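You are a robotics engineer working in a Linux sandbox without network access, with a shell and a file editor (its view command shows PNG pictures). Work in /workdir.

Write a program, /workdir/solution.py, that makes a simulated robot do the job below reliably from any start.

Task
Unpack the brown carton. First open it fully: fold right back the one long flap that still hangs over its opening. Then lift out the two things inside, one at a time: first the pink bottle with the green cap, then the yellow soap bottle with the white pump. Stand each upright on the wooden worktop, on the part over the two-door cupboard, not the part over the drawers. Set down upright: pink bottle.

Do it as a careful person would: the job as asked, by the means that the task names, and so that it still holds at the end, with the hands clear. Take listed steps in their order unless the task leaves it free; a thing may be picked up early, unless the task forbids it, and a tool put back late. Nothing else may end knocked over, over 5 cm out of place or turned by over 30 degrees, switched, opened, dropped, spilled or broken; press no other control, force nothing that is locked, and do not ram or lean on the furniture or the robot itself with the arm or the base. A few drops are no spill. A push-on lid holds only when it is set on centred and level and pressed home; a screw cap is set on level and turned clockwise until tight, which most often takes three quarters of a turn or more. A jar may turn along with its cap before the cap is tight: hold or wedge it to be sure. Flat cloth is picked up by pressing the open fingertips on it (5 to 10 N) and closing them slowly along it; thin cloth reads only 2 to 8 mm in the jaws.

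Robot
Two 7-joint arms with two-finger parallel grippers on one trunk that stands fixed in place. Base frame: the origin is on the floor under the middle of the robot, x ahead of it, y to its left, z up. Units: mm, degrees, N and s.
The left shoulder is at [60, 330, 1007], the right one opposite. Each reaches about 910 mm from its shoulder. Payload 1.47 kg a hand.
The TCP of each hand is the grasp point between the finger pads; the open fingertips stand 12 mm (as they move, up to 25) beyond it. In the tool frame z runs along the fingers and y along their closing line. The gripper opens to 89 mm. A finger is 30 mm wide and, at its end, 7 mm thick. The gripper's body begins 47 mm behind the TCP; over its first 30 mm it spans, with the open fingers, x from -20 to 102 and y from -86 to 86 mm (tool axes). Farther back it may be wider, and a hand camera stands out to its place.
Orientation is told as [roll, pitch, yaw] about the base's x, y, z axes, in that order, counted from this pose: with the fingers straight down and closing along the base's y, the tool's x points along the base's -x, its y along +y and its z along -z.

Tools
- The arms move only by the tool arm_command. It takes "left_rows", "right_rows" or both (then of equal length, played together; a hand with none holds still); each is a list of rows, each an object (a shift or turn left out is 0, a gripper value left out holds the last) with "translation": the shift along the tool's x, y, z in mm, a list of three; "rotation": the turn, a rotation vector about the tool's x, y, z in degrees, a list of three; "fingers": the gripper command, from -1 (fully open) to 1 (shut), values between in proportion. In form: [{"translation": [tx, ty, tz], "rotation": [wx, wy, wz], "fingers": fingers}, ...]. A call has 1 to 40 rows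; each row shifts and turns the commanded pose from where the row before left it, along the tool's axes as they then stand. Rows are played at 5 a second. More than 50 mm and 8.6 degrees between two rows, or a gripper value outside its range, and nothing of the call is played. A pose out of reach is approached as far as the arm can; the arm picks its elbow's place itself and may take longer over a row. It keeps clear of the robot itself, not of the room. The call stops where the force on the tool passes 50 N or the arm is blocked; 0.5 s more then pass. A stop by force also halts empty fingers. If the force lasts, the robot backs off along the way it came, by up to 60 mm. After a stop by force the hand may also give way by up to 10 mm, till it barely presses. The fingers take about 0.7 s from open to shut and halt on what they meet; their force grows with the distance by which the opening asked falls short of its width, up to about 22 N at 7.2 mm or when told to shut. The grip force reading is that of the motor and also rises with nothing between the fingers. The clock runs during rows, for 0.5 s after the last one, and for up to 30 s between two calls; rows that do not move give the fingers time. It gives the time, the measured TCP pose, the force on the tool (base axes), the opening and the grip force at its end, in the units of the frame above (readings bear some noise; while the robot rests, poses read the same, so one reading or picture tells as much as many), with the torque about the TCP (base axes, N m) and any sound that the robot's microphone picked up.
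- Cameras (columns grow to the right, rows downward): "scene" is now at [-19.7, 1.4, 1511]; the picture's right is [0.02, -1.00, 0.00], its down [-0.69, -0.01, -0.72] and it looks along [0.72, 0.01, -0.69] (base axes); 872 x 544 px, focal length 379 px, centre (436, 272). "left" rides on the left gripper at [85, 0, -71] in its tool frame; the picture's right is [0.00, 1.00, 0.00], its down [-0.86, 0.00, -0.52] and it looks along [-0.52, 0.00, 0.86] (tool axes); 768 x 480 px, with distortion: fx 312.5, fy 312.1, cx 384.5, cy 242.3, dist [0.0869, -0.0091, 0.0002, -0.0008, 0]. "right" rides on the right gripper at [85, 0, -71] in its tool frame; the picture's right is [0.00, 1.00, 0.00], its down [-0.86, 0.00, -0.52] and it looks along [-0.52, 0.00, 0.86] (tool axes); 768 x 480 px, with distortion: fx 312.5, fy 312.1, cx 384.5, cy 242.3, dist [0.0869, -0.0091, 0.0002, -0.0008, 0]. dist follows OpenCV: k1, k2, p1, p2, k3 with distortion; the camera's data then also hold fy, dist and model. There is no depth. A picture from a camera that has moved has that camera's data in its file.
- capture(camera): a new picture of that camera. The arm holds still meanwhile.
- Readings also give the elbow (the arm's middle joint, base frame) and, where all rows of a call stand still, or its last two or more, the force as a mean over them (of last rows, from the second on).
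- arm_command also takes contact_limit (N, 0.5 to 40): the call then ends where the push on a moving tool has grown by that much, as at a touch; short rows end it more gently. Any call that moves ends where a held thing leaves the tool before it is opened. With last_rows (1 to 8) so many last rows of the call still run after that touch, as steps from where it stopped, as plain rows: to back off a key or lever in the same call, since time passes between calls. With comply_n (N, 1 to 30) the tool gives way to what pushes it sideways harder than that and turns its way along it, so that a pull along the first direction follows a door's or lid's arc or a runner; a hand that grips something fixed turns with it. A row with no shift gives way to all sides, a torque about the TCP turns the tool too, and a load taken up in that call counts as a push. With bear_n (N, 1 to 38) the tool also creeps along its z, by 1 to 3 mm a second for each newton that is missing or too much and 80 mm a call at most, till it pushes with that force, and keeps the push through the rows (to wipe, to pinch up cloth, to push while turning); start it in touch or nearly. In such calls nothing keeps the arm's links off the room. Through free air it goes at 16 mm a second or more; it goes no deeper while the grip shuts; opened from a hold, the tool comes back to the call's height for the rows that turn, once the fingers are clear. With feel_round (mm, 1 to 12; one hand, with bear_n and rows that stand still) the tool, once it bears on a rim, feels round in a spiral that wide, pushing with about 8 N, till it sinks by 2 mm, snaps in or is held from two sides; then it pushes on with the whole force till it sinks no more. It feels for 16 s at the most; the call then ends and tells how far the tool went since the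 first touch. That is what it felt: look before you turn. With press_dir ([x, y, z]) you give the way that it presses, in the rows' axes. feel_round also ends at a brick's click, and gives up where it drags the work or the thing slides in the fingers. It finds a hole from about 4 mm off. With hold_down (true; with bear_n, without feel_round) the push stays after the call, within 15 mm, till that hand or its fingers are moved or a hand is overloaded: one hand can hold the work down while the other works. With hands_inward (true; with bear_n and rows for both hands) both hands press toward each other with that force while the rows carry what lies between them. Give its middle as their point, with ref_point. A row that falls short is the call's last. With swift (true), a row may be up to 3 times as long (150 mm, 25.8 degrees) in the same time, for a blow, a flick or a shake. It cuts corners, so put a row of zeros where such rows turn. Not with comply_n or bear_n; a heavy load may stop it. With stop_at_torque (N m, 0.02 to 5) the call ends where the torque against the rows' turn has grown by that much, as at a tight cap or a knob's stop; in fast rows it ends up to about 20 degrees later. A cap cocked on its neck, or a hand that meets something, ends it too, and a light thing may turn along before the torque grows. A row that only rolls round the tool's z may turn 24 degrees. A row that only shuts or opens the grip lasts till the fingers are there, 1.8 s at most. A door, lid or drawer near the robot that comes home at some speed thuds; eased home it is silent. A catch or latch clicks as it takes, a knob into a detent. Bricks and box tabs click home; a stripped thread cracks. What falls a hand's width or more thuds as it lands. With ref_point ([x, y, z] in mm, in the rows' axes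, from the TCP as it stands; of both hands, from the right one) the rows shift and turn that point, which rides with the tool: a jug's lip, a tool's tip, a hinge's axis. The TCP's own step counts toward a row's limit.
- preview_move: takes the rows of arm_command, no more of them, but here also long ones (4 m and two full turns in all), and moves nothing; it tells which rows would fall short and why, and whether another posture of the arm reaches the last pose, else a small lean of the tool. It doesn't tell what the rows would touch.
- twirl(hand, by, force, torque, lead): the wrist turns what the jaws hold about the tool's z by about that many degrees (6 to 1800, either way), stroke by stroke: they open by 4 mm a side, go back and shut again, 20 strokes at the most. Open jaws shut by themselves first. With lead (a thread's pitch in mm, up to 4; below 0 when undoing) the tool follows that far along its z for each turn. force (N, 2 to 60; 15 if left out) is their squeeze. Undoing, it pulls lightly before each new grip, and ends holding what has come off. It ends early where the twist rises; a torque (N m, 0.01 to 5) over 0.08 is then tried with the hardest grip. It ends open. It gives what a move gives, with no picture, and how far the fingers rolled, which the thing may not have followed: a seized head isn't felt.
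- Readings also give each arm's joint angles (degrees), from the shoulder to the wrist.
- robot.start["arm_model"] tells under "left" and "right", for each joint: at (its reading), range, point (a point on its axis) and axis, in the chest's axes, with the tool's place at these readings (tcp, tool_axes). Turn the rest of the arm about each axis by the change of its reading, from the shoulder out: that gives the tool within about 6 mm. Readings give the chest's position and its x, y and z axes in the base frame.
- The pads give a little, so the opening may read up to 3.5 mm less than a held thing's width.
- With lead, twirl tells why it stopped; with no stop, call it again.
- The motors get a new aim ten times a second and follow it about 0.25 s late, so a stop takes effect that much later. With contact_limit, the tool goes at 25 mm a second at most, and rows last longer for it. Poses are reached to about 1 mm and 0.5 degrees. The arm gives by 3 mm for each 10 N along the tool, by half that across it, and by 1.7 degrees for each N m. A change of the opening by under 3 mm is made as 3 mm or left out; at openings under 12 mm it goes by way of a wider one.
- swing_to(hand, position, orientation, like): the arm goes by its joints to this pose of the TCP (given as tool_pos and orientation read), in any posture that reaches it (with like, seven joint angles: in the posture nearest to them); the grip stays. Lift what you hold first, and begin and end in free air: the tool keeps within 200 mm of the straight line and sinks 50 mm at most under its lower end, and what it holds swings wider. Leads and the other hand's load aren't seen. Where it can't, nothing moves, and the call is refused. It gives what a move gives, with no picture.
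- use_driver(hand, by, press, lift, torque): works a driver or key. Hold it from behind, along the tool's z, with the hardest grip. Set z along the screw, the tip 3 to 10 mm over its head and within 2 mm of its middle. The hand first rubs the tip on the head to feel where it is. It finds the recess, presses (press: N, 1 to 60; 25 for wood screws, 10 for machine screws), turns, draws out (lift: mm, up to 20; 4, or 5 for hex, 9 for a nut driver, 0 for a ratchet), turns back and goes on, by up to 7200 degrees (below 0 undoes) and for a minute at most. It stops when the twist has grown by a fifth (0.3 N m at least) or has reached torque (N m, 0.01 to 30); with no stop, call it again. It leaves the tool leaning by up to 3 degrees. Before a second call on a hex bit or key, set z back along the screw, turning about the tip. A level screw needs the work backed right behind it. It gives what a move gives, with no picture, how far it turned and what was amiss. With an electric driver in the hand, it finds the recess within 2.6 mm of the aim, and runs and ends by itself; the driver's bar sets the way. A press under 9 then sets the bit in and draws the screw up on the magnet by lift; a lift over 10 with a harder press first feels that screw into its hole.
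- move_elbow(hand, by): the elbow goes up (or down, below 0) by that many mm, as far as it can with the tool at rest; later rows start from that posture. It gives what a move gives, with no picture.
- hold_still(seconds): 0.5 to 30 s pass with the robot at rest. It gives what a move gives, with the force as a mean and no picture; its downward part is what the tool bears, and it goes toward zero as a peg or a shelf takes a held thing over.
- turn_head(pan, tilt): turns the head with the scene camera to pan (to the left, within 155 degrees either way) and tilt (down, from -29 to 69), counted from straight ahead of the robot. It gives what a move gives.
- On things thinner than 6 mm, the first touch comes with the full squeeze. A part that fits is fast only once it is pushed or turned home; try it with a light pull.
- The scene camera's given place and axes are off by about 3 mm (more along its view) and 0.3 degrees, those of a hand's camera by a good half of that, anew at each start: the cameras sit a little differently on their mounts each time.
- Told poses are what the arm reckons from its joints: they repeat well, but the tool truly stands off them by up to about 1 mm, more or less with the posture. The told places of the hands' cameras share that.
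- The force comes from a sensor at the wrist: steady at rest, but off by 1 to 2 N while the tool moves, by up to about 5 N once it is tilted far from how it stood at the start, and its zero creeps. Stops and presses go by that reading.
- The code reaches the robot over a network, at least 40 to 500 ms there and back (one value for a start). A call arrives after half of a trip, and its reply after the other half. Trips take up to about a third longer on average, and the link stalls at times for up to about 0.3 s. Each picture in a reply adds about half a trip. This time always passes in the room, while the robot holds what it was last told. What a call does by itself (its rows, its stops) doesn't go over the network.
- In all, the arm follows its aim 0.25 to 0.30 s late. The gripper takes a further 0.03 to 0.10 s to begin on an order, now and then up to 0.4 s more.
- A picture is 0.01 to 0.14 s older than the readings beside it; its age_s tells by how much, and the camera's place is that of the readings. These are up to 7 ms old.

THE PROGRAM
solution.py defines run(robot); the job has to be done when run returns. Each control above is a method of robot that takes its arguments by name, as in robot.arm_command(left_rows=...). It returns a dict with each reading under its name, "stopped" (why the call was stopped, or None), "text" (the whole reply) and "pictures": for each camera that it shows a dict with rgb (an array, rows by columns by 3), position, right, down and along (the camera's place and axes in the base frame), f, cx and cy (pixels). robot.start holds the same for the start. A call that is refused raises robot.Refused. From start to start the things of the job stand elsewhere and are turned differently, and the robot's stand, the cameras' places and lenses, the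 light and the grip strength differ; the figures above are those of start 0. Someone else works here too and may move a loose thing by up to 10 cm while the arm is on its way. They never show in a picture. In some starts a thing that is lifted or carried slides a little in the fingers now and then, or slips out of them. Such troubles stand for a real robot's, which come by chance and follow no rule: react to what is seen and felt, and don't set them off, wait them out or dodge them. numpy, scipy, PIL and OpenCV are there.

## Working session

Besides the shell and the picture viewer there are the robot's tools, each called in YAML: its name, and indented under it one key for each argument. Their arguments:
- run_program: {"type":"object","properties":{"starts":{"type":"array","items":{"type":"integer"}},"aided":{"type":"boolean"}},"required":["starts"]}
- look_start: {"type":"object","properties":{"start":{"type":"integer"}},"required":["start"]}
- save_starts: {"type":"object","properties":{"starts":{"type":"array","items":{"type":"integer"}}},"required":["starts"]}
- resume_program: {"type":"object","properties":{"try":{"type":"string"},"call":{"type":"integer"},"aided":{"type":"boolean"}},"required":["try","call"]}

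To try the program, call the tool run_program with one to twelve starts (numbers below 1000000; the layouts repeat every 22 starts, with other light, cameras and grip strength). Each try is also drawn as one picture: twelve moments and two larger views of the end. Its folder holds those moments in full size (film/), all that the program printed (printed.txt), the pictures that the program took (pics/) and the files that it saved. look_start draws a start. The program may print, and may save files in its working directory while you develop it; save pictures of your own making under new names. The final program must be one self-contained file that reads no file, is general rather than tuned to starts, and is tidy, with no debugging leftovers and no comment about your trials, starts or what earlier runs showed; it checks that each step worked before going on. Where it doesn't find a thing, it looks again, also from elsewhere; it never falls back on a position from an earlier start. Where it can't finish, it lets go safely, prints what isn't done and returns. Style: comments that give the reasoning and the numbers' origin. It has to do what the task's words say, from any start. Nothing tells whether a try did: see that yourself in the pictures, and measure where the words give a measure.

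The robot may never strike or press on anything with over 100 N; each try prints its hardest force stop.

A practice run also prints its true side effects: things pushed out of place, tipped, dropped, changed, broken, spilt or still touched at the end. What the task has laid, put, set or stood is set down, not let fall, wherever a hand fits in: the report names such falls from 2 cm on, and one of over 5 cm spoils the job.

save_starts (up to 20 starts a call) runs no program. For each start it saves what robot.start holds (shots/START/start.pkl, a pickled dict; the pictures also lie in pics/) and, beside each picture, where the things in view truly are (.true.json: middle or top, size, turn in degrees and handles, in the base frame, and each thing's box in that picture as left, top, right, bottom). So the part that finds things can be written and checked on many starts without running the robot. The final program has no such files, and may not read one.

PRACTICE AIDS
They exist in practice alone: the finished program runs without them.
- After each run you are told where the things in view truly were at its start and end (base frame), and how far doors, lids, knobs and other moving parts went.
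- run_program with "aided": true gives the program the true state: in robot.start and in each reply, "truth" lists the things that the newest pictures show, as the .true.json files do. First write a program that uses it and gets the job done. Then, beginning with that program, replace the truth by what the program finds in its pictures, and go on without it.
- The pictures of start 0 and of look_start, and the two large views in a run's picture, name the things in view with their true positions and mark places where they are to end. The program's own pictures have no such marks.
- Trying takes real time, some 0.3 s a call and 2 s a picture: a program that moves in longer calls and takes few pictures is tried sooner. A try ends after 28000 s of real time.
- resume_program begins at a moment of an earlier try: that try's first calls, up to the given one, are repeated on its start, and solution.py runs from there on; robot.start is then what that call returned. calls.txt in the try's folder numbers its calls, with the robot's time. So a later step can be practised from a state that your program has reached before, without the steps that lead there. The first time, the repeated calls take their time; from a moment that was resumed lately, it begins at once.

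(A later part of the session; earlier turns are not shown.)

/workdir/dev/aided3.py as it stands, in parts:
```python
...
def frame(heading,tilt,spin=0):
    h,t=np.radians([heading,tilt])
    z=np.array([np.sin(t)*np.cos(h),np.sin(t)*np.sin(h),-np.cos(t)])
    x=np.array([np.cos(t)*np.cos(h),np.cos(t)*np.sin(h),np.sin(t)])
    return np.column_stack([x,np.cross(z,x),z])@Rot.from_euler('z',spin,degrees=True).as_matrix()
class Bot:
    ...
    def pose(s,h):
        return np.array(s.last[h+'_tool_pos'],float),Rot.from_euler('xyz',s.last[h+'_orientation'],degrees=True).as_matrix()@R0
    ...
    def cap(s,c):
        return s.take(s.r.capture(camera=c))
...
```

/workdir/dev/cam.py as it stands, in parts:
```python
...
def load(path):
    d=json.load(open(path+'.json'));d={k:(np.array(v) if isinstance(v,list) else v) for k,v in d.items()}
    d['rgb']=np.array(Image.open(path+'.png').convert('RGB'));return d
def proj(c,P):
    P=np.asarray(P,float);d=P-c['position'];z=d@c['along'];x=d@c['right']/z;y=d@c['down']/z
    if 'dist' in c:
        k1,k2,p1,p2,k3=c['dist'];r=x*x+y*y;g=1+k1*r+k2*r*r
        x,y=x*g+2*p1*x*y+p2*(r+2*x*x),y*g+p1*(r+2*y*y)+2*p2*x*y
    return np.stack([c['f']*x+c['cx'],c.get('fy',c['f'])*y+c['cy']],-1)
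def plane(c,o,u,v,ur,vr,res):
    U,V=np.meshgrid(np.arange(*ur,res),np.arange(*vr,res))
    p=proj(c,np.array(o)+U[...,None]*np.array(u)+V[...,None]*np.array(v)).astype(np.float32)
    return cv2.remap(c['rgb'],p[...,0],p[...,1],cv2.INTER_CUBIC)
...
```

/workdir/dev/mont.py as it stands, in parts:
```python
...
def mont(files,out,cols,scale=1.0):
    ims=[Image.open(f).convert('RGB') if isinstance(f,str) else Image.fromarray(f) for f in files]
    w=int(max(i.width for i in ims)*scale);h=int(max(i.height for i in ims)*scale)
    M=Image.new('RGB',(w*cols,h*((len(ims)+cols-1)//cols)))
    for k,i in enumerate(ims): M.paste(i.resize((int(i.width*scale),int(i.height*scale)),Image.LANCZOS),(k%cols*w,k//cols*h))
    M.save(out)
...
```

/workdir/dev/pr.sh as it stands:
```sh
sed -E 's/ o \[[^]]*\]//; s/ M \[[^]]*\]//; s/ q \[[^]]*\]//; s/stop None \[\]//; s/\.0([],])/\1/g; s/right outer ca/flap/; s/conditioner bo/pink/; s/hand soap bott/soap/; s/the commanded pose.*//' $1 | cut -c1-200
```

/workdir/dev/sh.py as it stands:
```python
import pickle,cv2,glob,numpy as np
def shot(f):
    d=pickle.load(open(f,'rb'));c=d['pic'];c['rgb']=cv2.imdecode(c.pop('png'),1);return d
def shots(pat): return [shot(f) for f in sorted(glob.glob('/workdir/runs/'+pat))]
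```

```bash
cd /workdir; grep -c -E "MOVED" runs/007*/log.txt | tr '\n' ' '; echo; for s in 2 7; do bash dev/pr.sh runs/007_start$s/log.txt | grep -B5 -A5 SLIPPED | cut -c1-150; echo; done; for s in 2 4 10 6; do echo $s; bash dev/pr.sh runs/007_start$s/log.txt | grep -E "\* (overspot|low|lifted) (pinkttle|soaple) \(|stopped in" | sed -E 's/the force on.*//' | cut -c1-120; done
```

```text
runs/007_start1/log.txt:0 runs/007_start10/log.txt:0 runs/007_start12/log.txt:0 runs/007_start2/log.txt:0 runs/007_start3/log.txt:0 runs/007_start4/log.txt:0 runs/007_start5/log.txt:0 runs/007_start6/log.txt:0 runs/007_start7/log.txt:0 runs/007_start8/log.txt:0 
 right t 82.5 p [668.6, -149, 1022.2] err [ 0.2 -0.6 -0.7] F [0.1, -0.3, -0.5] op 41.6 0.0 
grip right t 84.5 p [668.6, -148.7, 1022.7] err None F [-0.3, 0.8, -0.3] op 30.8 28.0 
    * grip soap pump ([662, -155, 1033], -0, None)
 right t 86.4 p [668.6, -148.7, 1037.6] err [ 0.2 -0.3 -0.3] F [-0.1, 0.2, -3.9] op 30.8 28.0 
 right t 87.9 p [668.3, -148.1, 1102.9] err [  24.6    7.6 -135. ] F [0.4, 0.3, -0.5] op 0.0 22.2 stop stopped in row 4 (right hand): the held thing l
SLIPPED
 right t 89.2 p [660.8, -156.2, 1151.3] err [-0.8 -0.1 -0.5] F [0, 0.2, -0.3] op 88.9 0.1 
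    * slipped soaple ([668, -144, 945], 0, 0)
    * slipped soap pump ([663, -148, 1033], -0, None)
 right t 91.7 p [643.4, -172.7, 1200.6] err [0.  0.6 0.6] F [0.2, 0.3, -0.4] op 42.5 0.1 
tilt 12 574.7187042559657

 right t 69.1 p [687.8, -46.7, 1022.9] err [0.4 1.7 0. ] F [-0.1, 0.1, 0.3] op 42.0 0.1 
grip right t 70.5 p [688, -46.9, 1023] err None F [0.5, -0.4, 0.6] op 30.8 28.0 
    * grip soap pump ([680, -53, 1033], -0, None)
 right t 71.9 p [687.2, -48.5, 1036.9] err [-0.2 -0.1 -1. ] F [0.1, 0.1, -3] op 30.8 28.2 
 right t 73.4 p [675.1, -54, 1117.7] err [  25.   11. -121.] F [0.1, -0.1, 0.1] op 0.0 20.3 stop stopped in row 5 (right hand): the held thing left th
SLIPPED
 right t 74.5 p [671.6, -58.9, 1144.8] err [  3.2   3.1 -21.8] F [-0.1, -0.1, 0] op 88.8 0.1 
    * slipped soaple ([690, -54, 945], 1, 0)
    * slipped soap pump ([685, -58, 1033], -0, None)
 right t 76.4 p [665.5, -83.2, 1199.5] err [-0.4  0.6 -0.5] F [0, -0.1, 0] op 42.0 0.1 
tilt 12 619.5598820127615

2
 right t 28.7 p [780.9, -105.6, 1090.3] err [-1.1 -0.4  5.1] F [0.2, 0.5, 0.4] op 0.0 22.6 stop stopped in row 9 (right 
    * lifted pinkttle ([656, -43, 1184], -4, 4)
    * overspot pinkttle ([582, 296, 1179], 19, 2)
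    * low pinkttle ([582, 297, 986], 19, 2)
 left t 64.5 p [575, 300.5, 1072.1] err [ 0.2  0.3 17.3] F [0.9, -0.1, -2.7] op 40.5 26.9 stop stopped in row 12 (left h
 right t 87.9 p [668.3, -148.1, 1102.9] err [  24.6    7.6 -135. ] F [0.4, 0.3, -0.5] op 0.0 22.2 stop stopped in row 4 
    * lifted soaple ([656, -150, 1160], 3, 8)
    * lifted soaple ([656, -150, 1159], 3, 8)
    * overspot soaple ([578, -371, 1154], -24, 1)
    * low soaple ([578, -371, 958], -24, 2)
    * low soaple ([578, -371, 959], -24, 2)
 right t 117.3 p [581.8, -369.1, 1020.8] err [-0.2  0.1 17.9] F [0.5, 0.1, -2.7] op 30.4 27.9 stop stopped in row 12 (ri
4
 right t 25.1 p [774.7, -54.8, 1090.1] err [-0.3  0.4  4.9] F [-0.5, -0.1, 0.2] op 0.0 22.4 stop stopped in row 9 (right
    * lifted pinkttle ([656, 3, 1185], 0, 3)
    * overspot pinkttle ([586, 344, 1184], 26, 0)
    * low pinkttle ([585, 346, 987], 26, 0)
 left t 58.1 p [574.6, 350.1, 1069.3] err [-0.   0.4 14.5] F [0.4, -0.1, -2.1] op 40.3 27.8 stop stopped in row 13 (left
    * lifted soaple ([648, -104, 1144], 2, 11)
    * overspot soaple ([578, -319, 1138], -22, 1)
    * low soaple ([578, -319, 944], -22, 1)
 right t 92.7 p [582.4, -318.8, 1034.6] err [ 0.5  0.3 31.7] F [-0.3, -0.1, -1.9] op 24.4 28.1 stop stopped in row 4 (ri
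10
 right t 26.3 p [717.9, -55.4, 1090.3] err [-1.1 -0.2  5.1] F [0.4, -0.7, 1.7] op 0.0 22.2 stop stopped in row 10 (right
    * lifted pinkttle ([603, 1, 1165], 9, 0)
    * lifted pinkttle ([602, 1, 1166], 9, 0)
    * overspot pinkttle ([582, 344, 1165], 35, 1)
    * low pinkttle ([583, 346, 968], 37, 1)
 left t 52.9 p [575.1, 350.5, 1089.5] err [ 0.5  0.8 34.7] F [-0.2, -0.3, 0] op 40.4 27.5 stop stopped in row 3 (left ha
    * lifted soaple ([601, -101, 1159], -1, 4)
    * overspot soaple ([581, -321, 1155], -25, 1)
    * low soaple ([580, -321, 959], -24, 0)
 right t 84.6 p [581.5, -320, 1017.5] err [-0.4 -0.9 14.6] F [-0.3, -0.4, -2.3] op 30.8 27.8 stop stopped in row 13 (rig
6
 right t 22.6 p [717, -55.1, 1090.1] err [-1.   0.1  4.9] F [0.1, 0.2, 0.8] op 0.0 22.6 stop stopped in row 9 (right han
    * lifted pinkttle ([603, -1, 1183], 0, 1)
    * overspot pinkttle ([586, 345, 1183], 26, 1)
    * low pinkttle ([585, 345, 988], 26, 1)
 left t 50.8 p [575.9, 349.4, 1069] err [ 1.3 -0.3 14.2] F [0.4, -0.1, -2.2] op 40.5 28.2 stop stopped in row 14 (left h
    * lifted soaple ([599, -102, 1157], 0, 4)
    * lifted soaple ([599, -102, 1158], 0, 4)
    * overspot soaple ([581, -319, 1149], -20, 0)
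    * low soaple ([579, -320, 954], -21, 0)
 right t 79.5 p [580.9, -319.8, 1022.9] err [-1.  -0.7 20. ] F [0.4, 0.1, -2.4] op 30.4 28.3 stop stopped in row 10 (rig
```

```bash
cd /workdir
grep -h "    \*" runs/00[67]*/log.txt | grep -v -E "conditioner|soap|right outer" | head; python3 - <<'E'
import sys;sys.path.insert(0,'/workdir/dev')
from sh import *;from mont import mont
o=[]
for r in('007_start10','007_start4'):
    o+=[s['pic']['rgb'][20:380,120:720] for s in shots(r+'/*lifted_scene.pkl')+shots(r+'/*low_scene.pkl')]
    o+=[cv2.resize(s['pic']['rgb'],(576,360)) for s in shots(r+'/*lifted_[lr]*.pkl')]
mont(o,'/workdir/viz/a.png',3,1)
E
```

```text
(no output)
```

View /workdir/viz/a.png

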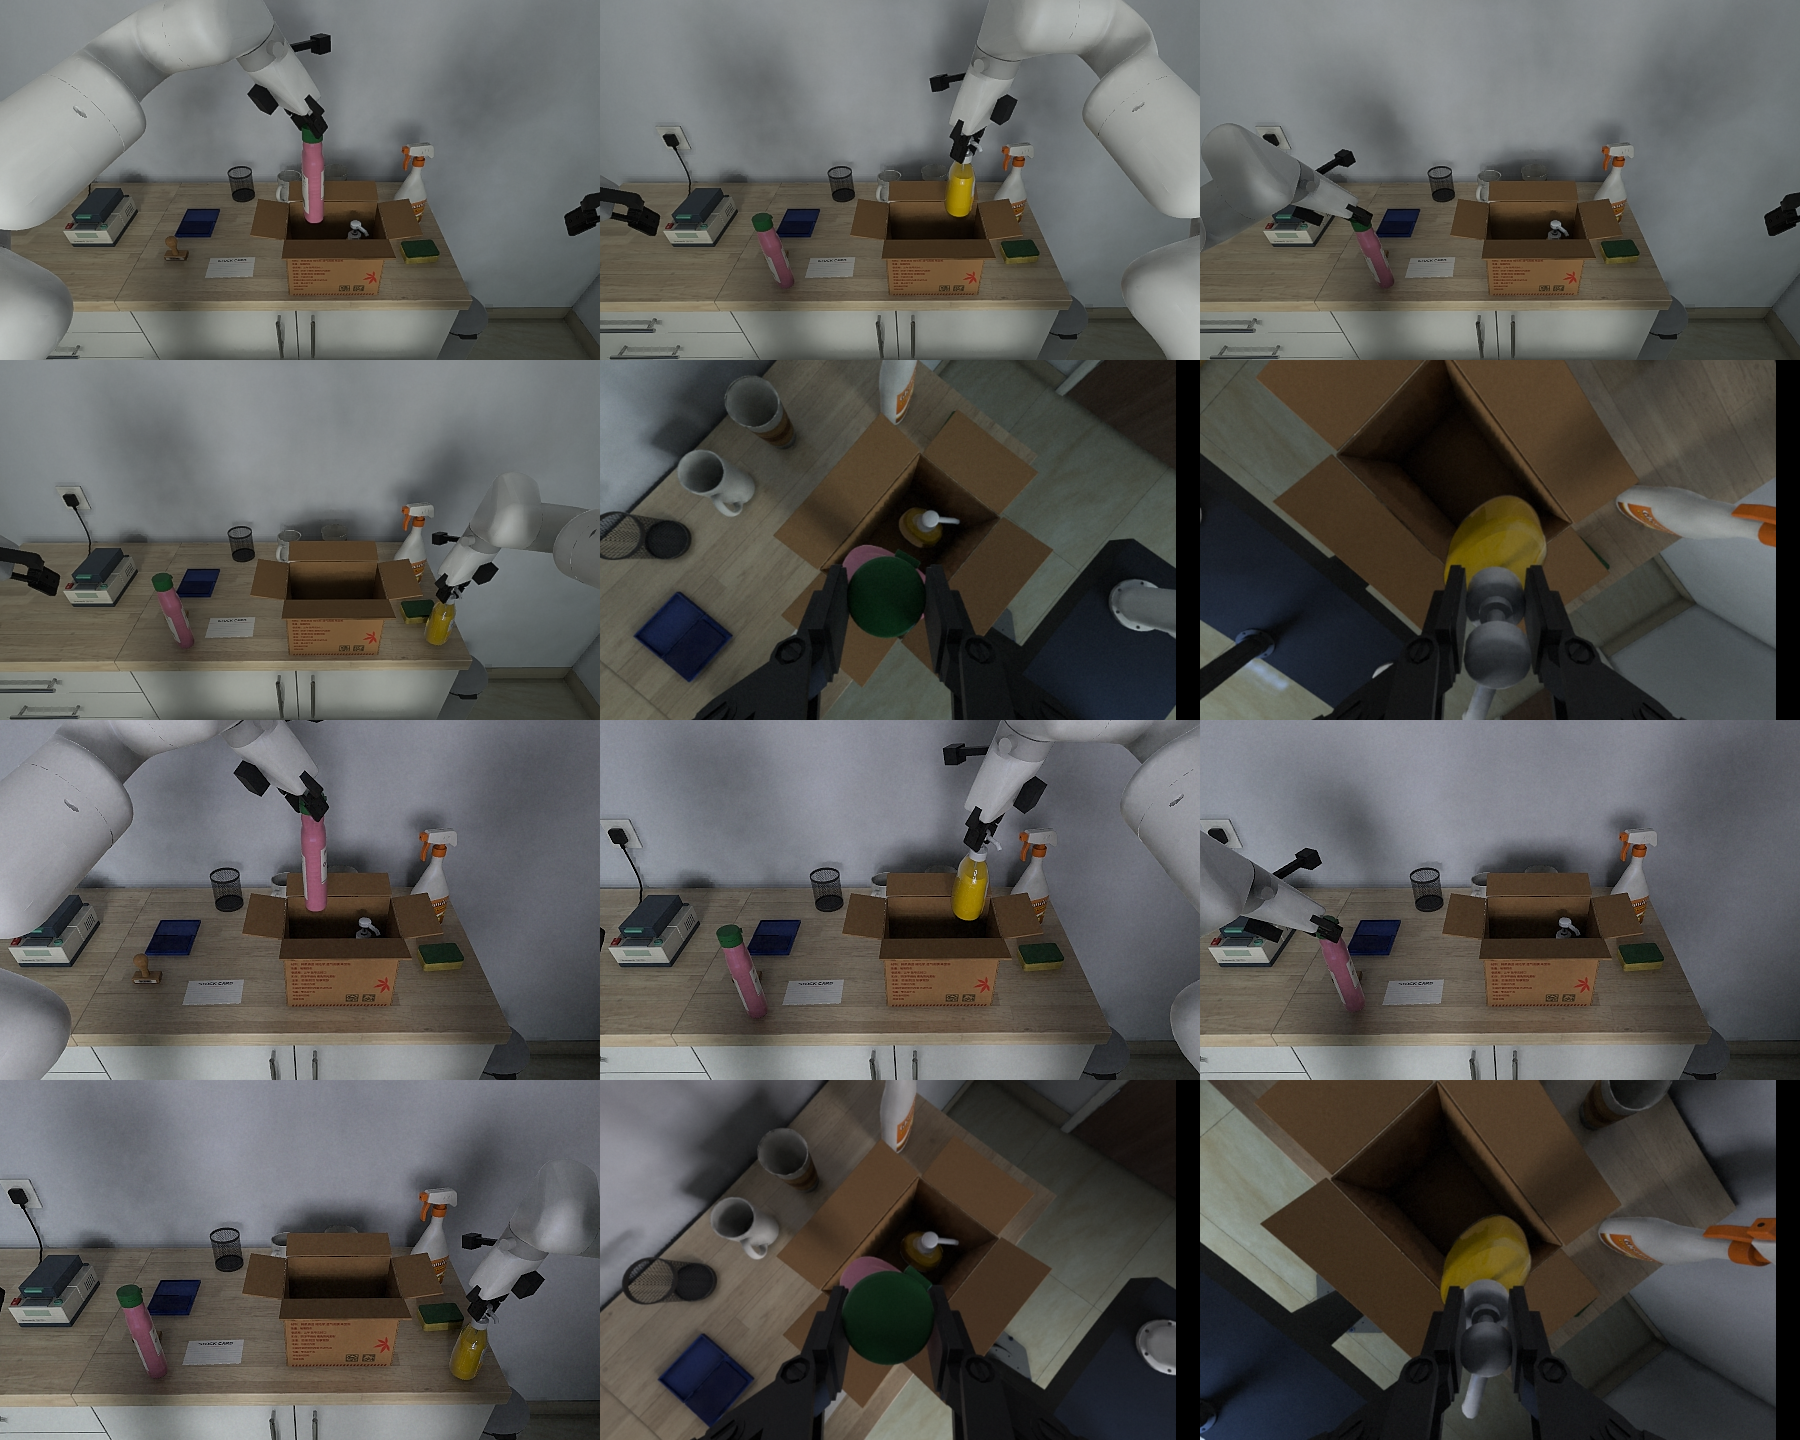

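```bash
cd /workdir; python3 - <<'E'
import sys;sys.path.insert(0,'/workdir/dev')
from sh import *;from mont import mont;from cam import *
o=[]
for r in('006_start21','007_start10','006_start11','007_start2'):
    s=shots(r+'/00_*')[0];c=s['pic']
    t=plane(c,[0,0,870],[0,-1,0],[-1,0,0],(-800,600),(-1120,-420),2.5)
    L=np.log(cv2.GaussianBlur(t.astype(np.float32),(0,0),1)+3)
    rb=L[...,0]-L[...,2];g=L[...,1]-(L[...,0]+L[...,2])/2
    o+=[t,cv2.applyColorMap(np.clip((rb+.3)*160,0,255).astype(np.uint8),cv2.COLORMAP_TURBO)[...,::-1].copy(),plane(c,[540,0,0],[0,-1,0],[0,0,-1],(-800,600),(-900,-200),2.5)]
mont(o,'/workdir/viz/a.png',3,1)
for d in sorted(glob.glob('runs/00[67]*')):
    r=d[5:];out=r+' '
    for s in shots(r+'/00_*')+shots(r+'/03_*'):
        c=s['pic'];T=s['truth'];cc=np.array(T['conditioner bottle']['centre'])*[1,1,0]+[0,-50,0]
        L=np.log(cv2.blur(c['rgb'].astype(np.float32),(5,5))+3)
        def at(P):
            u,v=proj(c,P).round().astype(int)
            if not(0<=u<L.shape[1] and 0<=v<L.shape[0]):return '     -     '
            l=L[v,u];return '%5.2f/%5.2f'%(l[0]-l[2],l[1]-(l[0]+l[2])/2)
        out+=' | '+' '.join(at(p) for p in(cc+[0,150,1056],cc+[-110,0,1060],cc+[200,260,870] if 'dist' in c else cc+[-50,-200,870]))
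    print(out)
E
```

```text
006_start11  |  0.55/ 0.05  0.57/ 0.05  0.21/ 0.02 |  0.53/ 0.07  0.54/ 0.06  0.14/ 0.04
006_start18  |  0.70/ 0.07  0.69/ 0.09  0.33/ 0.06 |  0.73/ 0.11  0.68/ 0.09  0.28/ 0.06
006_start21  |  0.65/ 0.05  0.62/ 0.05  0.31/ 0.03 |  0.63/ 0.06  0.61/ 0.06  0.25/ 0.04
006_start9  |  0.56/ 0.02  0.56/ 0.04  0.21/ 0.02 |  0.58/ 0.04  0.56/ 0.03  0.16/ 0.02
007_start1  |  0.62/ 0.05  0.62/ 0.07  0.24/ 0.06 |  0.60/ 0.07  0.59/ 0.07  0.24/ 0.05
007_start10  |  0.69/ 0.08  0.68/ 0.08  0.28/ 0.05 |  0.64/ 0.07  0.61/ 0.06  0.23/ 0.04
007_start12  |  0.48/ 0.03  0.45/ 0.02  0.13/ 0.01 |  0.49/ 0.02  0.46/ 0.01  0.10/ 0.00
007_start2  |  0.62/ 0.04  0.54/ 0.03  0.21/ 0.02 |  0.61/ 0.04  0.58/ 0.04  0.23/ 0.02
007_start3  |  0.72/ 0.07  0.70/ 0.06  0.31/ 0.04 |  0.68/ 0.06  0.66/ 0.06  0.27/ 0.04
007_start4  |  0.62/ 0.05  0.62/ 0.04  0.22/ 0.03 |  0.61/ 0.04  0.58/ 0.05  0.20/ 0.02
007_start5  |  0.53/ 0.06  0.55/ 0.07  0.20/ 0.05 |  0.53/ 0.07  0.54/ 0.08  0.19/ 0.05
007_start6  |  0.58/ 0.05  0.55/ 0.04  0.19/ 0.02 |  0.51/ 0.06  0.47/ 0.06  0.15/ 0.05
007_start7  |  0.57/ 0.04  0.54/ 0.03  0.20/ 0.02 |  0.67/ 0.03  0.63/ 0.02  0.27/-0.00
007_start8  |  0.56/ 0.03  0.55/ 0.03  0.21/ 0.02 |  0.53/ 0.03  0.52/ 0.03  0.15/ 0.01
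```

View /workdir/viz/a.png

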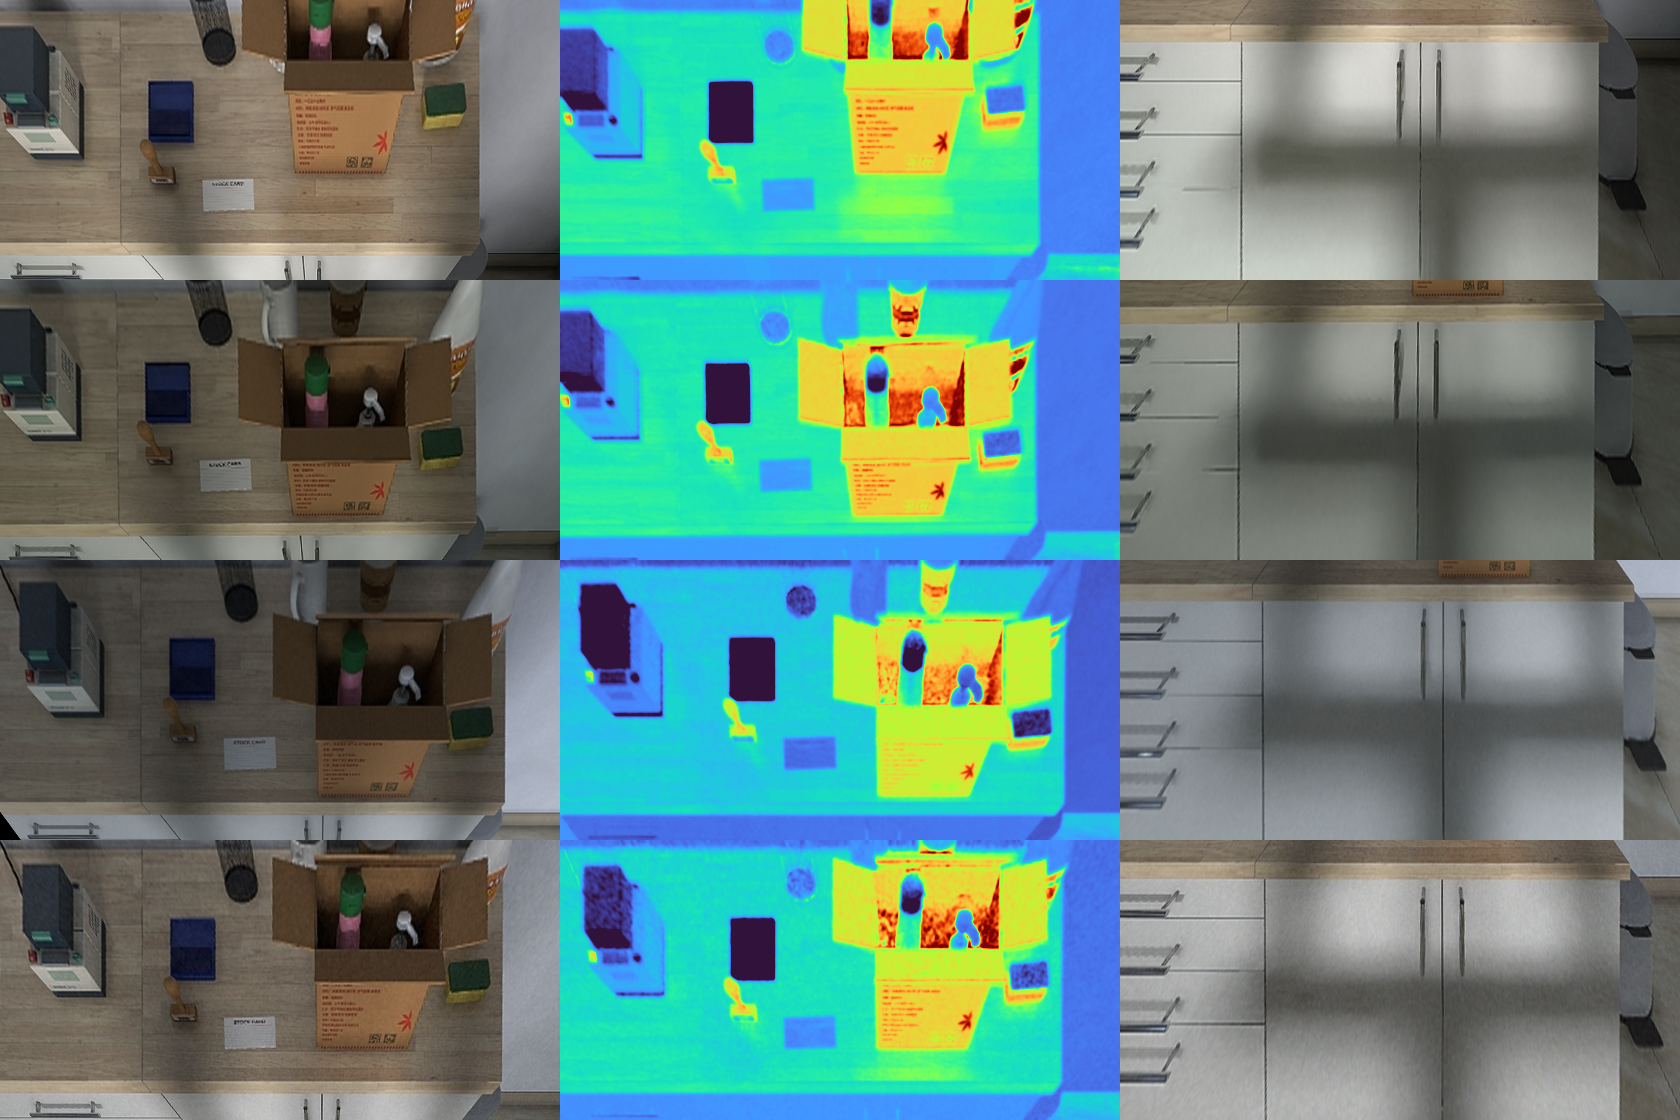

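```bash
cd /workdir; mkdir -p src; cat > src/a_head.py <<'E'
"""Open the carton, lift out its two bottles and stand them on the worktop over the cupboard.

The head camera gives the overview (carton, worktop, free places), the hand cameras the last
millimetres. Things are found by fitting the outline of a simple solid model to a colour mask.
Lengths are in mm and angles in degrees, in the base frame unless a comment says otherwise.
"""
from dataclasses import dataclass

import cv2
import numpy as np
from scipy.optimize import minimize
from scipy.spatial.transform import Rotation

UP = np.array([0.0, 0.0, 1.0])
SIDE = {"left": 1.0, "right": -1.0}
USUAL_WORKTOP = 870.0      # only where the search begins: the carton's foot gives the height


class GiveUp(Exception):
    """A step can't be finished safely."""


# ---------------------------------------------------------------------------------------------
# Geometry
# ---------------------------------------------------------------------------------------------

def unit(v):
    return v / max(np.linalg.norm(v), 1e-9)


def wrap(angle):
    return (angle + 180.0) % 360.0 - 180.0


def bearing(v):
    return np.degrees(np.arctan2(v[1], v[0]))


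def turn(axis, angle):
    return Rotation.from_rotvec(np.asarray(axis, float) * np.radians(angle)).as_matrix()


def leaning(x, y):
    """The turn that tips an upright axis by these angles toward +x and +y."""
    return turn([-y, x, 0.0], 1.0)


def tool_axes(heading, tilt):
    """Fingers tilted from straight down toward a heading, closing level, the camera on top."""
    return turn(UP, heading) @ turn([0, -1, 0], tilt) @ np.diag([1.0, -1.0, -1.0])


def box(xs, ys, zs):
    return np.array([[x, y, z] for x in xs for y in ys for z in zs], float)


def ring(half_x, half_y, z):
    a = np.linspace(0, 2 * np.pi, 24, endpoint=False)
    return np.column_stack([half_x * np.cos(a), half_y * np.sin(a), np.full(a.size, float(z))])


def drum(*sections):
    """A convex solid through level ellipses, each (half x, half y, height)."""
    return np.vstack([ring(*section) for section in sections])


def box_distance(points, middle, half, axes=np.eye(3)):
    d = np.abs((points - middle) @ axes) - half
    return np.linalg.norm(np.maximum(d, 0), axis=1) + np.minimum(d.max(axis=1), 0)


def rod_distance(points, a, b, radius):
    a, b = np.asarray(a, float), np.asarray(b, float)
    t = np.clip((points - a) @ (b - a) / ((b - a) @ (b - a)), 0, 1)
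    return np.linalg.norm(points - a - t[:, None] * (b - a), axis=1) - radius


# ---------------------------------------------------------------------------------------------
# Models of the hand, the carton and the bottles: lists of convex solids, given by their corners
# ---------------------------------------------------------------------------------------------

def finger_solids(opening):
    """Both fingers with their links, in the tool frame, as measured from the side.

    The links swing outward and the tips draw back as the jaws open.
    """
    stations = [0, 32, 48, 89]
    tip = np.interp(opening, stations, [24, 25, 24, 12])
    knuckle = np.interp(opening, stations, [50, 64.5, 71, 86])
    knuckle_z = np.interp(opening, stations, [-38, -42, -47, -66])
    h = opening / 2
    pad = [(h, tip), (h + 7, tip), (h + 12.5, tip - 10), (h + 12.5, tip - 40), (h, tip - 40)]
    link = [(h, tip - 40), (h + 12.5, tip - 40), (knuckle, knuckle_z), (48, knuckle_z - 25),
            (h / 2 + 3, -47)]
    return [np.array([[x, side * y, z] for y, z in profile for x in (-half, half)])
            for side in (-1, 1) for profile, half in ((pad, 15), (link, 11))]


def hand_points(opening):
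    """Points 4 mm apart on the edges and diagonals of the whole hand, for clearance checks."""
    body = np.vstack([box((-22, 22), (-46, 46), [-47]), box((-38, 38), (-48, 48), [-180])])
    camera = box((72, 105), (-20, 20), (-100, -64))
    housing = box((-62, -30), (-20, 20), (-120, -82))
    points = []
    for solid in finger_solids(opening) + [body, camera, housing]:
        for i, a in enumerate(solid):
            for b in solid[:i]:
                points.append(np.linspace(a, b, int(np.linalg.norm(a - b) / 4) + 2))
    return np.unique(np.round(np.vstack(points) / 2) * 2, axis=0)


@dataclass
class Carton:
    """The carton's pose. Its own x runs across it toward the hanging flap, its y along it."""
    x: float
    y: float
    z: float                # of its foot, so also of the worktop
    yaw: float
    flap: float             # the hanging flap: 0 is shut, OPEN is folded right back

    HALF_X, HALF_Y, RIM = 76.5, 114.0, 182.0     # outer size 153 x 228 x 182
    FLAP, OPEN = 76.0, 170.0                     # a flap is half the carton's width long
    FLOOR = 5.0                                  # the bottom flaps, on which the bottles stand
    TOP = 198.0                                  # the tips of the open flaps

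    @property
    def foot(self):
        return np.array([self.x, self.y, self.z])

    @property
    def axes(self):
        return turn(UP, self.yaw)

    def to_base(self, points):
        return np.asarray(points, float) @ self.axes.T + self.foot

    def to_own(self, points):
        return (points - self.foot) @ self.axes

    def flaps(self):
        """Each flap as (middle of its hinge, its direction, the hinge's direction, half width)."""
        found = []
        for out, reach, half, z, angle in (
                ((1, 0, 0), self.HALF_X, self.HALF_Y, self.RIM + 2, self.flap),
                ((-1, 0, 0), self.HALF_X, self.HALF_Y, self.RIM + 2, self.OPEN),
                ((0, 1, 0), self.HALF_Y, self.HALF_X - 2, self.RIM - 2, self.OPEN),
                ((0, -1, 0), self.HALF_Y, self.HALF_X - 2, self.RIM - 2, self.OPEN)):
            out, a = np.array(out, float), np.radians(angle)
            found.append((out * reach + z * UP, np.sin(a) * UP - np.cos(a) * out,
                          np.array([-out[1], out[0], 0.0]), half))
        return found

    def solids(self):
        parts = [box((-self.HALF_X, self.HALF_X), (-self.HALF_Y, self.HALF_Y), (0, self.RIM))]
        for hinge, along, across, half in self.flaps():
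            parts.append([hinge + r * along + s * across
                          for r in (0, self.FLAP) for s in (-half, half)])
        return [self.to_base(part) for part in parts]

    def distance(self, points):
        """Distance of points from the walls and flaps, all of 3 mm board."""
        own = self.to_own(points)
        folded = np.column_stack([np.abs(own[:, :2]), own[:, 2]])
        mid = self.RIM / 2
        found = [box_distance(folded, [self.HALF_X - 1.5, 0, mid], [1.5, self.HALF_Y, mid + 1]),
                 box_distance(folded, [0, self.HALF_Y - 1.5, mid], [self.HALF_X, 1.5, mid])]
        for hinge, along, across, half in self.flaps():
            axes = np.column_stack([along, across, np.cross(along, across)])
            found.append(box_distance(own, hinge + along * self.FLAP / 2,
                                      [self.FLAP / 2, half, 1.5], axes))
        return np.min(found, axis=0)

    def contains(self, point):
        x, y, _ = self.to_own(point)
        return abs(x) < self.HALF_X and abs(y) < self.HALF_Y


@dataclass
class Kind:
    """A bottle in its own frame: origin under its middle, x along the wide side of its body."""
    name: str
    height: float
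    top_colour: str
    top: list               # solids of the cap or pump
    body_colour: str
    body: list
    half_length: float      # of its foot


def _nozzle():
    """The pump's spout: 9 mm thick, 46 long, drooping at its end, 215 degrees from the x axis."""
    ball = drum((3, 3, -3.3), (4.5, 4.5, 0), (3, 3, 3.3))
    root, bend, end = NOZZLE
    return [np.vstack([ball + root, ball + bend]), np.vstack([ball + bend, ball + end])]


NOZZLE = np.array([[0, 0, 163], [34, 0, 163], [43, 0, 157]]) @ turn(UP, 215).T

PINK = Kind(
    name="pink bottle", height=205.0, half_length=38.0,
    top_colour="green",
    top=[drum((20, 20, 176), (20, 20, 204), (19, 19, 205)), box((-6, 6), (-25, -19), (194, 199))],
    body_colour="pink",
    body=[drum((36, 20, 0), (38, 22, 6), (38, 22, 130), (30, 21, 155), (19, 19, 176))])

SOAP = Kind(
    name="soap bottle", height=168.0, half_length=46.0,
    top_colour="white",
    top=[drum((15, 15, 119), (15, 15, 136)), drum((5, 5, 136), (5, 5, 158)),
         drum((12, 12, 158), (12, 12, 166), (10, 10, 168))] + _nozzle(),
    body_colour="yellow",
    body=[drum((42, 27, 2), (44, 29, 10), (43, 28, 60), (35, 24, 100))])


@dataclass
class Bottle:
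    """Where a bottle is: the middle of its foot and its axes."""
    kind: Kind
    foot: np.ndarray
    axes: np.ndarray

    def to_base(self, points):
        return np.asarray(points, float) @ self.axes.T + self.foot

    @property
    def crown(self):
        return self.to_base(self.kind.height * UP)

    @property
    def yaw(self):
        return bearing(self.axes[:, 0])

    @property
    def tilt(self):
        return np.degrees(np.arccos(np.clip(self.axes[2, 2], -1, 1)))


E
cat > src/b_view.py <<'E'
# ---------------------------------------------------------------------------------------------
# Pictures
# ---------------------------------------------------------------------------------------------

# Log colour ratios don't change with brightness, and a colour cast only shifts them. With the
# cast taken out, "warm" (red over blue) is about 0 on white, 0.27 on the wood and 0.65 on the
# board; "green" (green over the mean of the two others) is near 0 on all three.
WOOD_WARM, WOOD_GREEN = 0.27, 0.04


def ramp(value, low, high):
    """A soft threshold: 0 at low, 1 at high; either may be the greater."""
    return np.clip((value - low) / (high - low), 0, 1)


class View:
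    """One picture, without lens distortion, with its camera and its colour measures."""

    def __init__(self, picture, cast=None):
        rgb = np.asarray(picture["rgb"])
        self.origin = np.array(picture["position"], float)
        self.axes = np.column_stack([picture[k] for k in ("right", "down", "along")]).astype(float)
        self.focal = np.array([picture["f"], picture.get("fy", picture["f"])], float)
        self.centre = np.array([picture["cx"], picture["cy"]], float)
        self.valid = np.ones(rgb.shape[:2], np.float32)
        if picture.get("dist") is not None:
            k = np.array([[self.focal[0], 0, self.centre[0]], [0, self.focal[1], self.centre[1]],
                          [0, 0, 1]])
            dist = np.array(picture["dist"], float)
            rgb = cv2.undistort(rgb, k, dist)
            self.valid = cv2.erode(cv2.undistort(self.valid, k, dist), np.ones((5, 5)))
        # The blur and the 3 grey levels added keep grain in dark parts from counting as colour.
        log = np.log(cv2.GaussianBlur(rgb.astype(np.float32), (0, 0), 0.8) + 3)
        self.light = log.mean(axis=2)
        self.warm = log[..., 0] - log[..., 2]
        self.green = log[..., 1] - (log[..., 0] + log[..., 2]) / 2
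        self.cast = self._cast() if cast is None else cast
        self.warm -= self.cast[0]
        self.green -= self.cast[1]

    def _cast(self):
        """The camera's colour cast, from the commonest colour at worktop height: the wood."""
        points = grid(np.arange(520, 1000, 5.0), np.arange(-400, 700, 5.0), USUAL_WORKTOP)
        seen = self.sample(self.valid, points) > 0.99
        warm, green = self.sample(self.warm, points)[seen], self.sample(self.green, points)[seen]
        levels = np.arange(0.0, 0.5, 0.01)
        level = levels[np.argmax([np.sum(np.abs(warm - x) < 0.05) for x in levels])]
        wood = np.abs(warm - level) < 0.08
        if wood.sum() < 200:
            return 0.0, 0.0
        return float(np.median(warm[wood])) - WOOD_WARM, float(np.median(green[wood])) - WOOD_GREEN

    def project(self, points):
        p = (np.asarray(points, float) - self.origin) @ self.axes
        pixels = p[..., :2] / np.maximum(p[..., 2:], 5.0) * self.focal + self.centre
        return np.clip(pixels, -5000, 5000)

    def on_level(self, pixel, z):
        """The point at height z that is seen at this pixel."""
        ray = self.axes @ np.append((np.asarray(pixel) - self.centre) / self.focal, 1.0)
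        return self.origin + ray * (z - self.origin[2]) / min(ray[2], -1e-3)

    def sample(self, layer, points):
        """A layer of the picture at a two-dimensional array of points; 0 outside the picture."""
        pixels = self.project(points).astype(np.float32)
        return cv2.remap(layer, pixels[..., 0], pixels[..., 1], cv2.INTER_LINEAR)

    def draw(self, solids, window=None):
        """How far the solids cover each pixel (0 to 255) of the picture or of a window in it."""
        left, top, right, bottom = window or (0, 0, *self.valid.shape[::-1])
        canvas = np.zeros((bottom - top, right - left), np.uint8)
        for solid in solids:
            corners = np.round((self.project(solid) - (left, top)) * 16).astype(np.int32)
            cv2.fillConvexPoly(canvas, cv2.convexHull(corners), 255, cv2.LINE_AA, 4)
        return canvas

    def window(self, solids, margin):
        pixels = self.project(np.vstack(solids))
        size = np.array(self.valid.shape[::-1])
        low = np.clip(pixels.min(axis=0) - margin, 0, size - 2).astype(int)
        high = np.clip(pixels.max(axis=0) + margin, low + 2, size).astype(int)
        return (*low.tolist(), *high.tolist())

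    def hide(self, solids, margin=3):
        """Pixels on these solids tell nothing about what lies behind them."""
        hidden = cv2.dilate(self.draw(solids), np.ones((2 * margin + 1,) * 2, np.uint8))
        self.valid = self.valid * (hidden == 0)

    def mask(self, colour):
        """How surely each pixel has that colour, from 0 to 1."""
        warm, green = self.warm, self.green
        if colour == "board":
            return ramp(warm, 0.40, 0.54) * ramp(green, 0.32, 0.22)
        if colour == "green":
            return ramp(green - 0.5 * np.maximum(warm, 0), 0.18, 0.38)
        if colour == "pink":
            return ramp(green, -0.07, -0.17) * ramp(warm, 0.65, 0.5)
        if colour == "yellow":
            return ramp(warm, 0.7, 1.0) * ramp(green, 0.22, 0.36)
        # White: colourless and, unlike the black fingers, not far darker than the board.
        board = self.light[(self.mask("board") > 0.5) & (self.valid > 0)]
        level = np.percentile(board, 80) if board.size else np.median(self.light)
        return (ramp(warm, 0.30, 0.10) * ramp(np.abs(green), 0.2, 0.12)
                * ramp(self.light, level - 0.8, level - 0.3))

    def blobs(self, mask, least=30):
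        """(area, middle pixel) of the patches in a mask, the largest first."""
        binary = (mask * self.valid > 0.5).astype(np.uint8)
        binary = cv2.morphologyEx(binary, cv2.MORPH_OPEN, np.ones((3, 3), np.uint8))
        _, _, stats, middles = cv2.connectedComponentsWithStats(binary)
        found = [(s[cv2.CC_STAT_AREA], m) for s, m in zip(stats[1:], middles[1:])]
        return sorted((f for f in found if f[0] >= least), key=lambda f: -f[0])


def grid(xs, ys, z):
    """Points of a level grid, rows by x and columns by y."""
    x, y = np.meshgrid(xs, ys, indexing="ij")
    return np.dstack([x, y, np.full(x.shape, float(z))])


class Match:
    """Scores solids against a colour mask inside a window of one picture."""

    def __init__(self, view, mask, solids, margin):
        self.view, self.window = view, view.window(solids, margin)
        left, top, right, bottom = self.window
        self.valid = view.valid[top:bottom, left:right]
        self.mask = mask[top:bottom, left:right] * self.valid
        self.votes = ((2 * self.mask - self.valid) / 255).astype(np.float32).ravel()
        self.area = max(float((view.draw(solids, self.window) / 255 * self.valid).sum()), 50.0)

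    def score(self, solids):
        """Covered pixels of the colour less those of other colours, as a share of the area."""
        cover = self.view.draw(solids, self.window).ravel().astype(np.float32)
        return float(cover @ self.votes) / self.area

    def quality(self, solids):
        """Overlap over union of model and mask, counted up to 8 pixels round the model."""
        cover = self.view.draw(solids, self.window)
        near = cv2.dilate(cover, np.ones((17, 17), np.uint8)) > 0
        cover = cover / 255 * self.valid
        union = np.maximum(cover, self.mask * near).sum()
        return float(np.minimum(cover, self.mask).sum() / max(union, 50.0))


def climb(score, start, steps, rounds=2):
    """Maximise a score. Restarts with smaller steps keep the simplex from stalling on pixels."""
    best, steps = np.array(start, float), np.array(steps, float)
    simplex = np.vstack([np.zeros(best.size), np.eye(best.size)])
    for _ in range(rounds):
        result = minimize(lambda u: -score(best + u * steps), simplex[0], method="Nelder-Mead",
                          options=dict(initial_simplex=simplex, xatol=0.03, fatol=1.0, maxfev=300))
        best, steps = best + result.x * steps, -steps / 3
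    return best


E
cat > dev/t0.py <<'E'
import sys;sys.path.insert(0,'/workdir/dev')
from sh import *;from mont import mont
import cam as CM
for f in sorted(glob.glob('/workdir/src/[a-c]_*.py')): exec(open(f).read())
np.set_printoptions(precision=1,suppress=True,linewidth=200)
RUNS=[d.split('/')[-1] for d in sorted(glob.glob('/workdir/runs/00[67]*'))]
_c={}
def cast(r,cam):
    if (r,cam) not in _c:
        _c[r,cam]=View(shots(r+'/00_*')[0]['pic'] if cam=='scene' else CM.load(f'/workdir/runs/{r}/pics/000_{cam}')).cast
    return _c[r,cam]
def views(r,pat):
    out=[]
    for f in sorted(glob.glob(f'/workdir/runs/{r}/{pat}.pkl')):
        s=shot(f);cam=f[:-4].split('_')[-1];v=View(s['pic'],cast(r,cam));v.rgb=s['pic']['rgb'];v.name=f.split('/')[-1][:-4];v.truth=s['truth'];v.read=s['read'];v.cam=cam
        if cam!='scene':
            c=s['pic'];v.rgb=cv2.undistort(v.rgb,np.array([[c['f'],0,c['cx']],[0,c['fy'],c['cy']],[0,0,1]]),c['dist'])
            v.p=np.array(s['read'][cam+'_tool_pos']);v.R=Rotation.from_euler('xyz',s['read'][cam+'_orientation'],degrees=True).as_matrix()@np.diag([-1.,1,-1])
            v.hide([x@v.R.T+v.p for x in finger_solids(s['read'][cam+'_opening'])])
        out.append(v)
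    return out
def tcarton(v):
    t=v.truth['right outer carton flap'];a=t['axis'];u=np.array([a[1],-a[0],0]);c=np.array(t['pivot'])-76.5*u
    return Carton(c[0],c[1],870,bearing(u),t['now'])
def tbottle(v,k):
    t=v.truth['conditioner bottle' if k is PINK else 'hand soap bottle'];c=np.array(t['centre']);return Bottle(k,c-UP*(97.3 if k is PINK else 70),turn(UP,t['yaw']))
def over(v,mask,solids,gain=1.5):
    im=np.clip(v.rgb*gain,0,255).astype(np.uint8);im[v.valid<.5]//=3
    cs,_=cv2.findContours((mask>.5).astype(np.uint8),cv2.RETR_LIST,cv2.CHAIN_APPROX_NONE);cv2.drawContours(im,cs,-1,(255,0,0),1)
    cs,_=cv2.findContours((v.draw(solids)>127).astype(np.uint8),cv2.RETR_LIST,cv2.CHAIN_APPROX_NONE);cv2.drawContours(im,cs,-1,(0,255,255),1)
    return im
E
python3 - <<'E'
exec(open('/workdir/dev/t0.py').read())
for r in RUNS:
    o=r+' '
    for v in views(r,'00_*')+views(r,'01_*')+views(r,'*look_left')[:1]:
        c=tcarton(v);P=c.to_base(grid(np.arange(-50,50,5.),np.arange(130,175,5.),186))
        o+=' | cast %5.2f %5.2f board %.2f %.2f'%(*v.cast,np.median(v.sample(v.warm,P)),np.median(v.sample(v.green,P)))
    print(o)
r='007_start4';o=[]
for v in views(r,'0[0-3]_*'): o.append(over(v,v.mask('board'),tcarton(v).solids())[:480,:768])
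mont(o,'/workdir/viz/a.png',2)
E
```

```text
006_start11  | cast -0.12 -0.01 board 0.70 0.06 | cast -0.16 -0.00 board 0.71 0.07 | cast -0.12 -0.01 board 0.66 0.06
006_start18  | cast  0.02  0.02 board 0.68 0.06 | cast  0.03  0.02 board 0.70 0.06 | cast -0.05  0.01 board 0.62 0.05
006_start21  | cast -0.01 -0.01 board 0.66 0.06 | cast -0.00 -0.00 board 0.64 0.06 | cast  0.03 -0.00 board 0.63 0.05
006_start9  | cast -0.10 -0.02 board 0.66 0.06 | cast -0.07 -0.02 board 0.66 0.06 | cast -0.13 -0.01 board 0.64 0.05
007_start1  | cast -0.05  0.00 board 0.68 0.06 | cast -0.05  0.02 board 0.67 0.05 | cast -0.05  0.00 board 0.62 0.05
007_start10  | cast -0.01  0.01 board 0.70 0.07 | cast -0.05  0.00 board 0.68 0.06 | cast -0.09  0.02 board 0.65 0.06
007_start12  | cast -0.17 -0.03 board 0.65 0.06 | cast -0.16 -0.04 board 0.66 0.06 | cast -0.14 -0.03 board 0.62 0.05
007_start2  | cast -0.05 -0.02 board 0.67 0.06 | cast -0.04 -0.02 board 0.69 0.06 | cast -0.09 -0.01 board 0.65 0.06
007_start3  | cast  0.03 -0.00 board 0.68 0.06 | cast  0.02  0.00 board 0.67 0.06 | cast  0.05 -0.01 board 0.66 0.06
007_start4  | cast -0.06 -0.02 board 0.69 0.06 | cast -0.06 -0.02 board 0.67 0.06 | cast -0.03 -0.02 board 0.65 0.05
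007_start5  | cast -0.09  0.01 board 0.63 0.05 | cast -0.09  0.02 board 0.65 0.06 | cast -0.07  0.01 board 0.59 0.05
007_start6  | cast -0.09 -0.02 board 0.66 0.06 | cast -0.15  0.00 board 0.65 0.06 | cast -0.07  0.00 board 0.62 0.05
007_start7  | cast -0.09 -0.02 board 0.67 0.06 | cast -0.00 -0.04 board 0.67 0.06 | cast -0.02 -0.02 board 0.64 0.05
007_start8  | cast -0.09 -0.03 board 0.65 0.05 | cast -0.13 -0.02 board 0.66 0.06 | cast -0.03 -0.01 board 0.61 0.05
```

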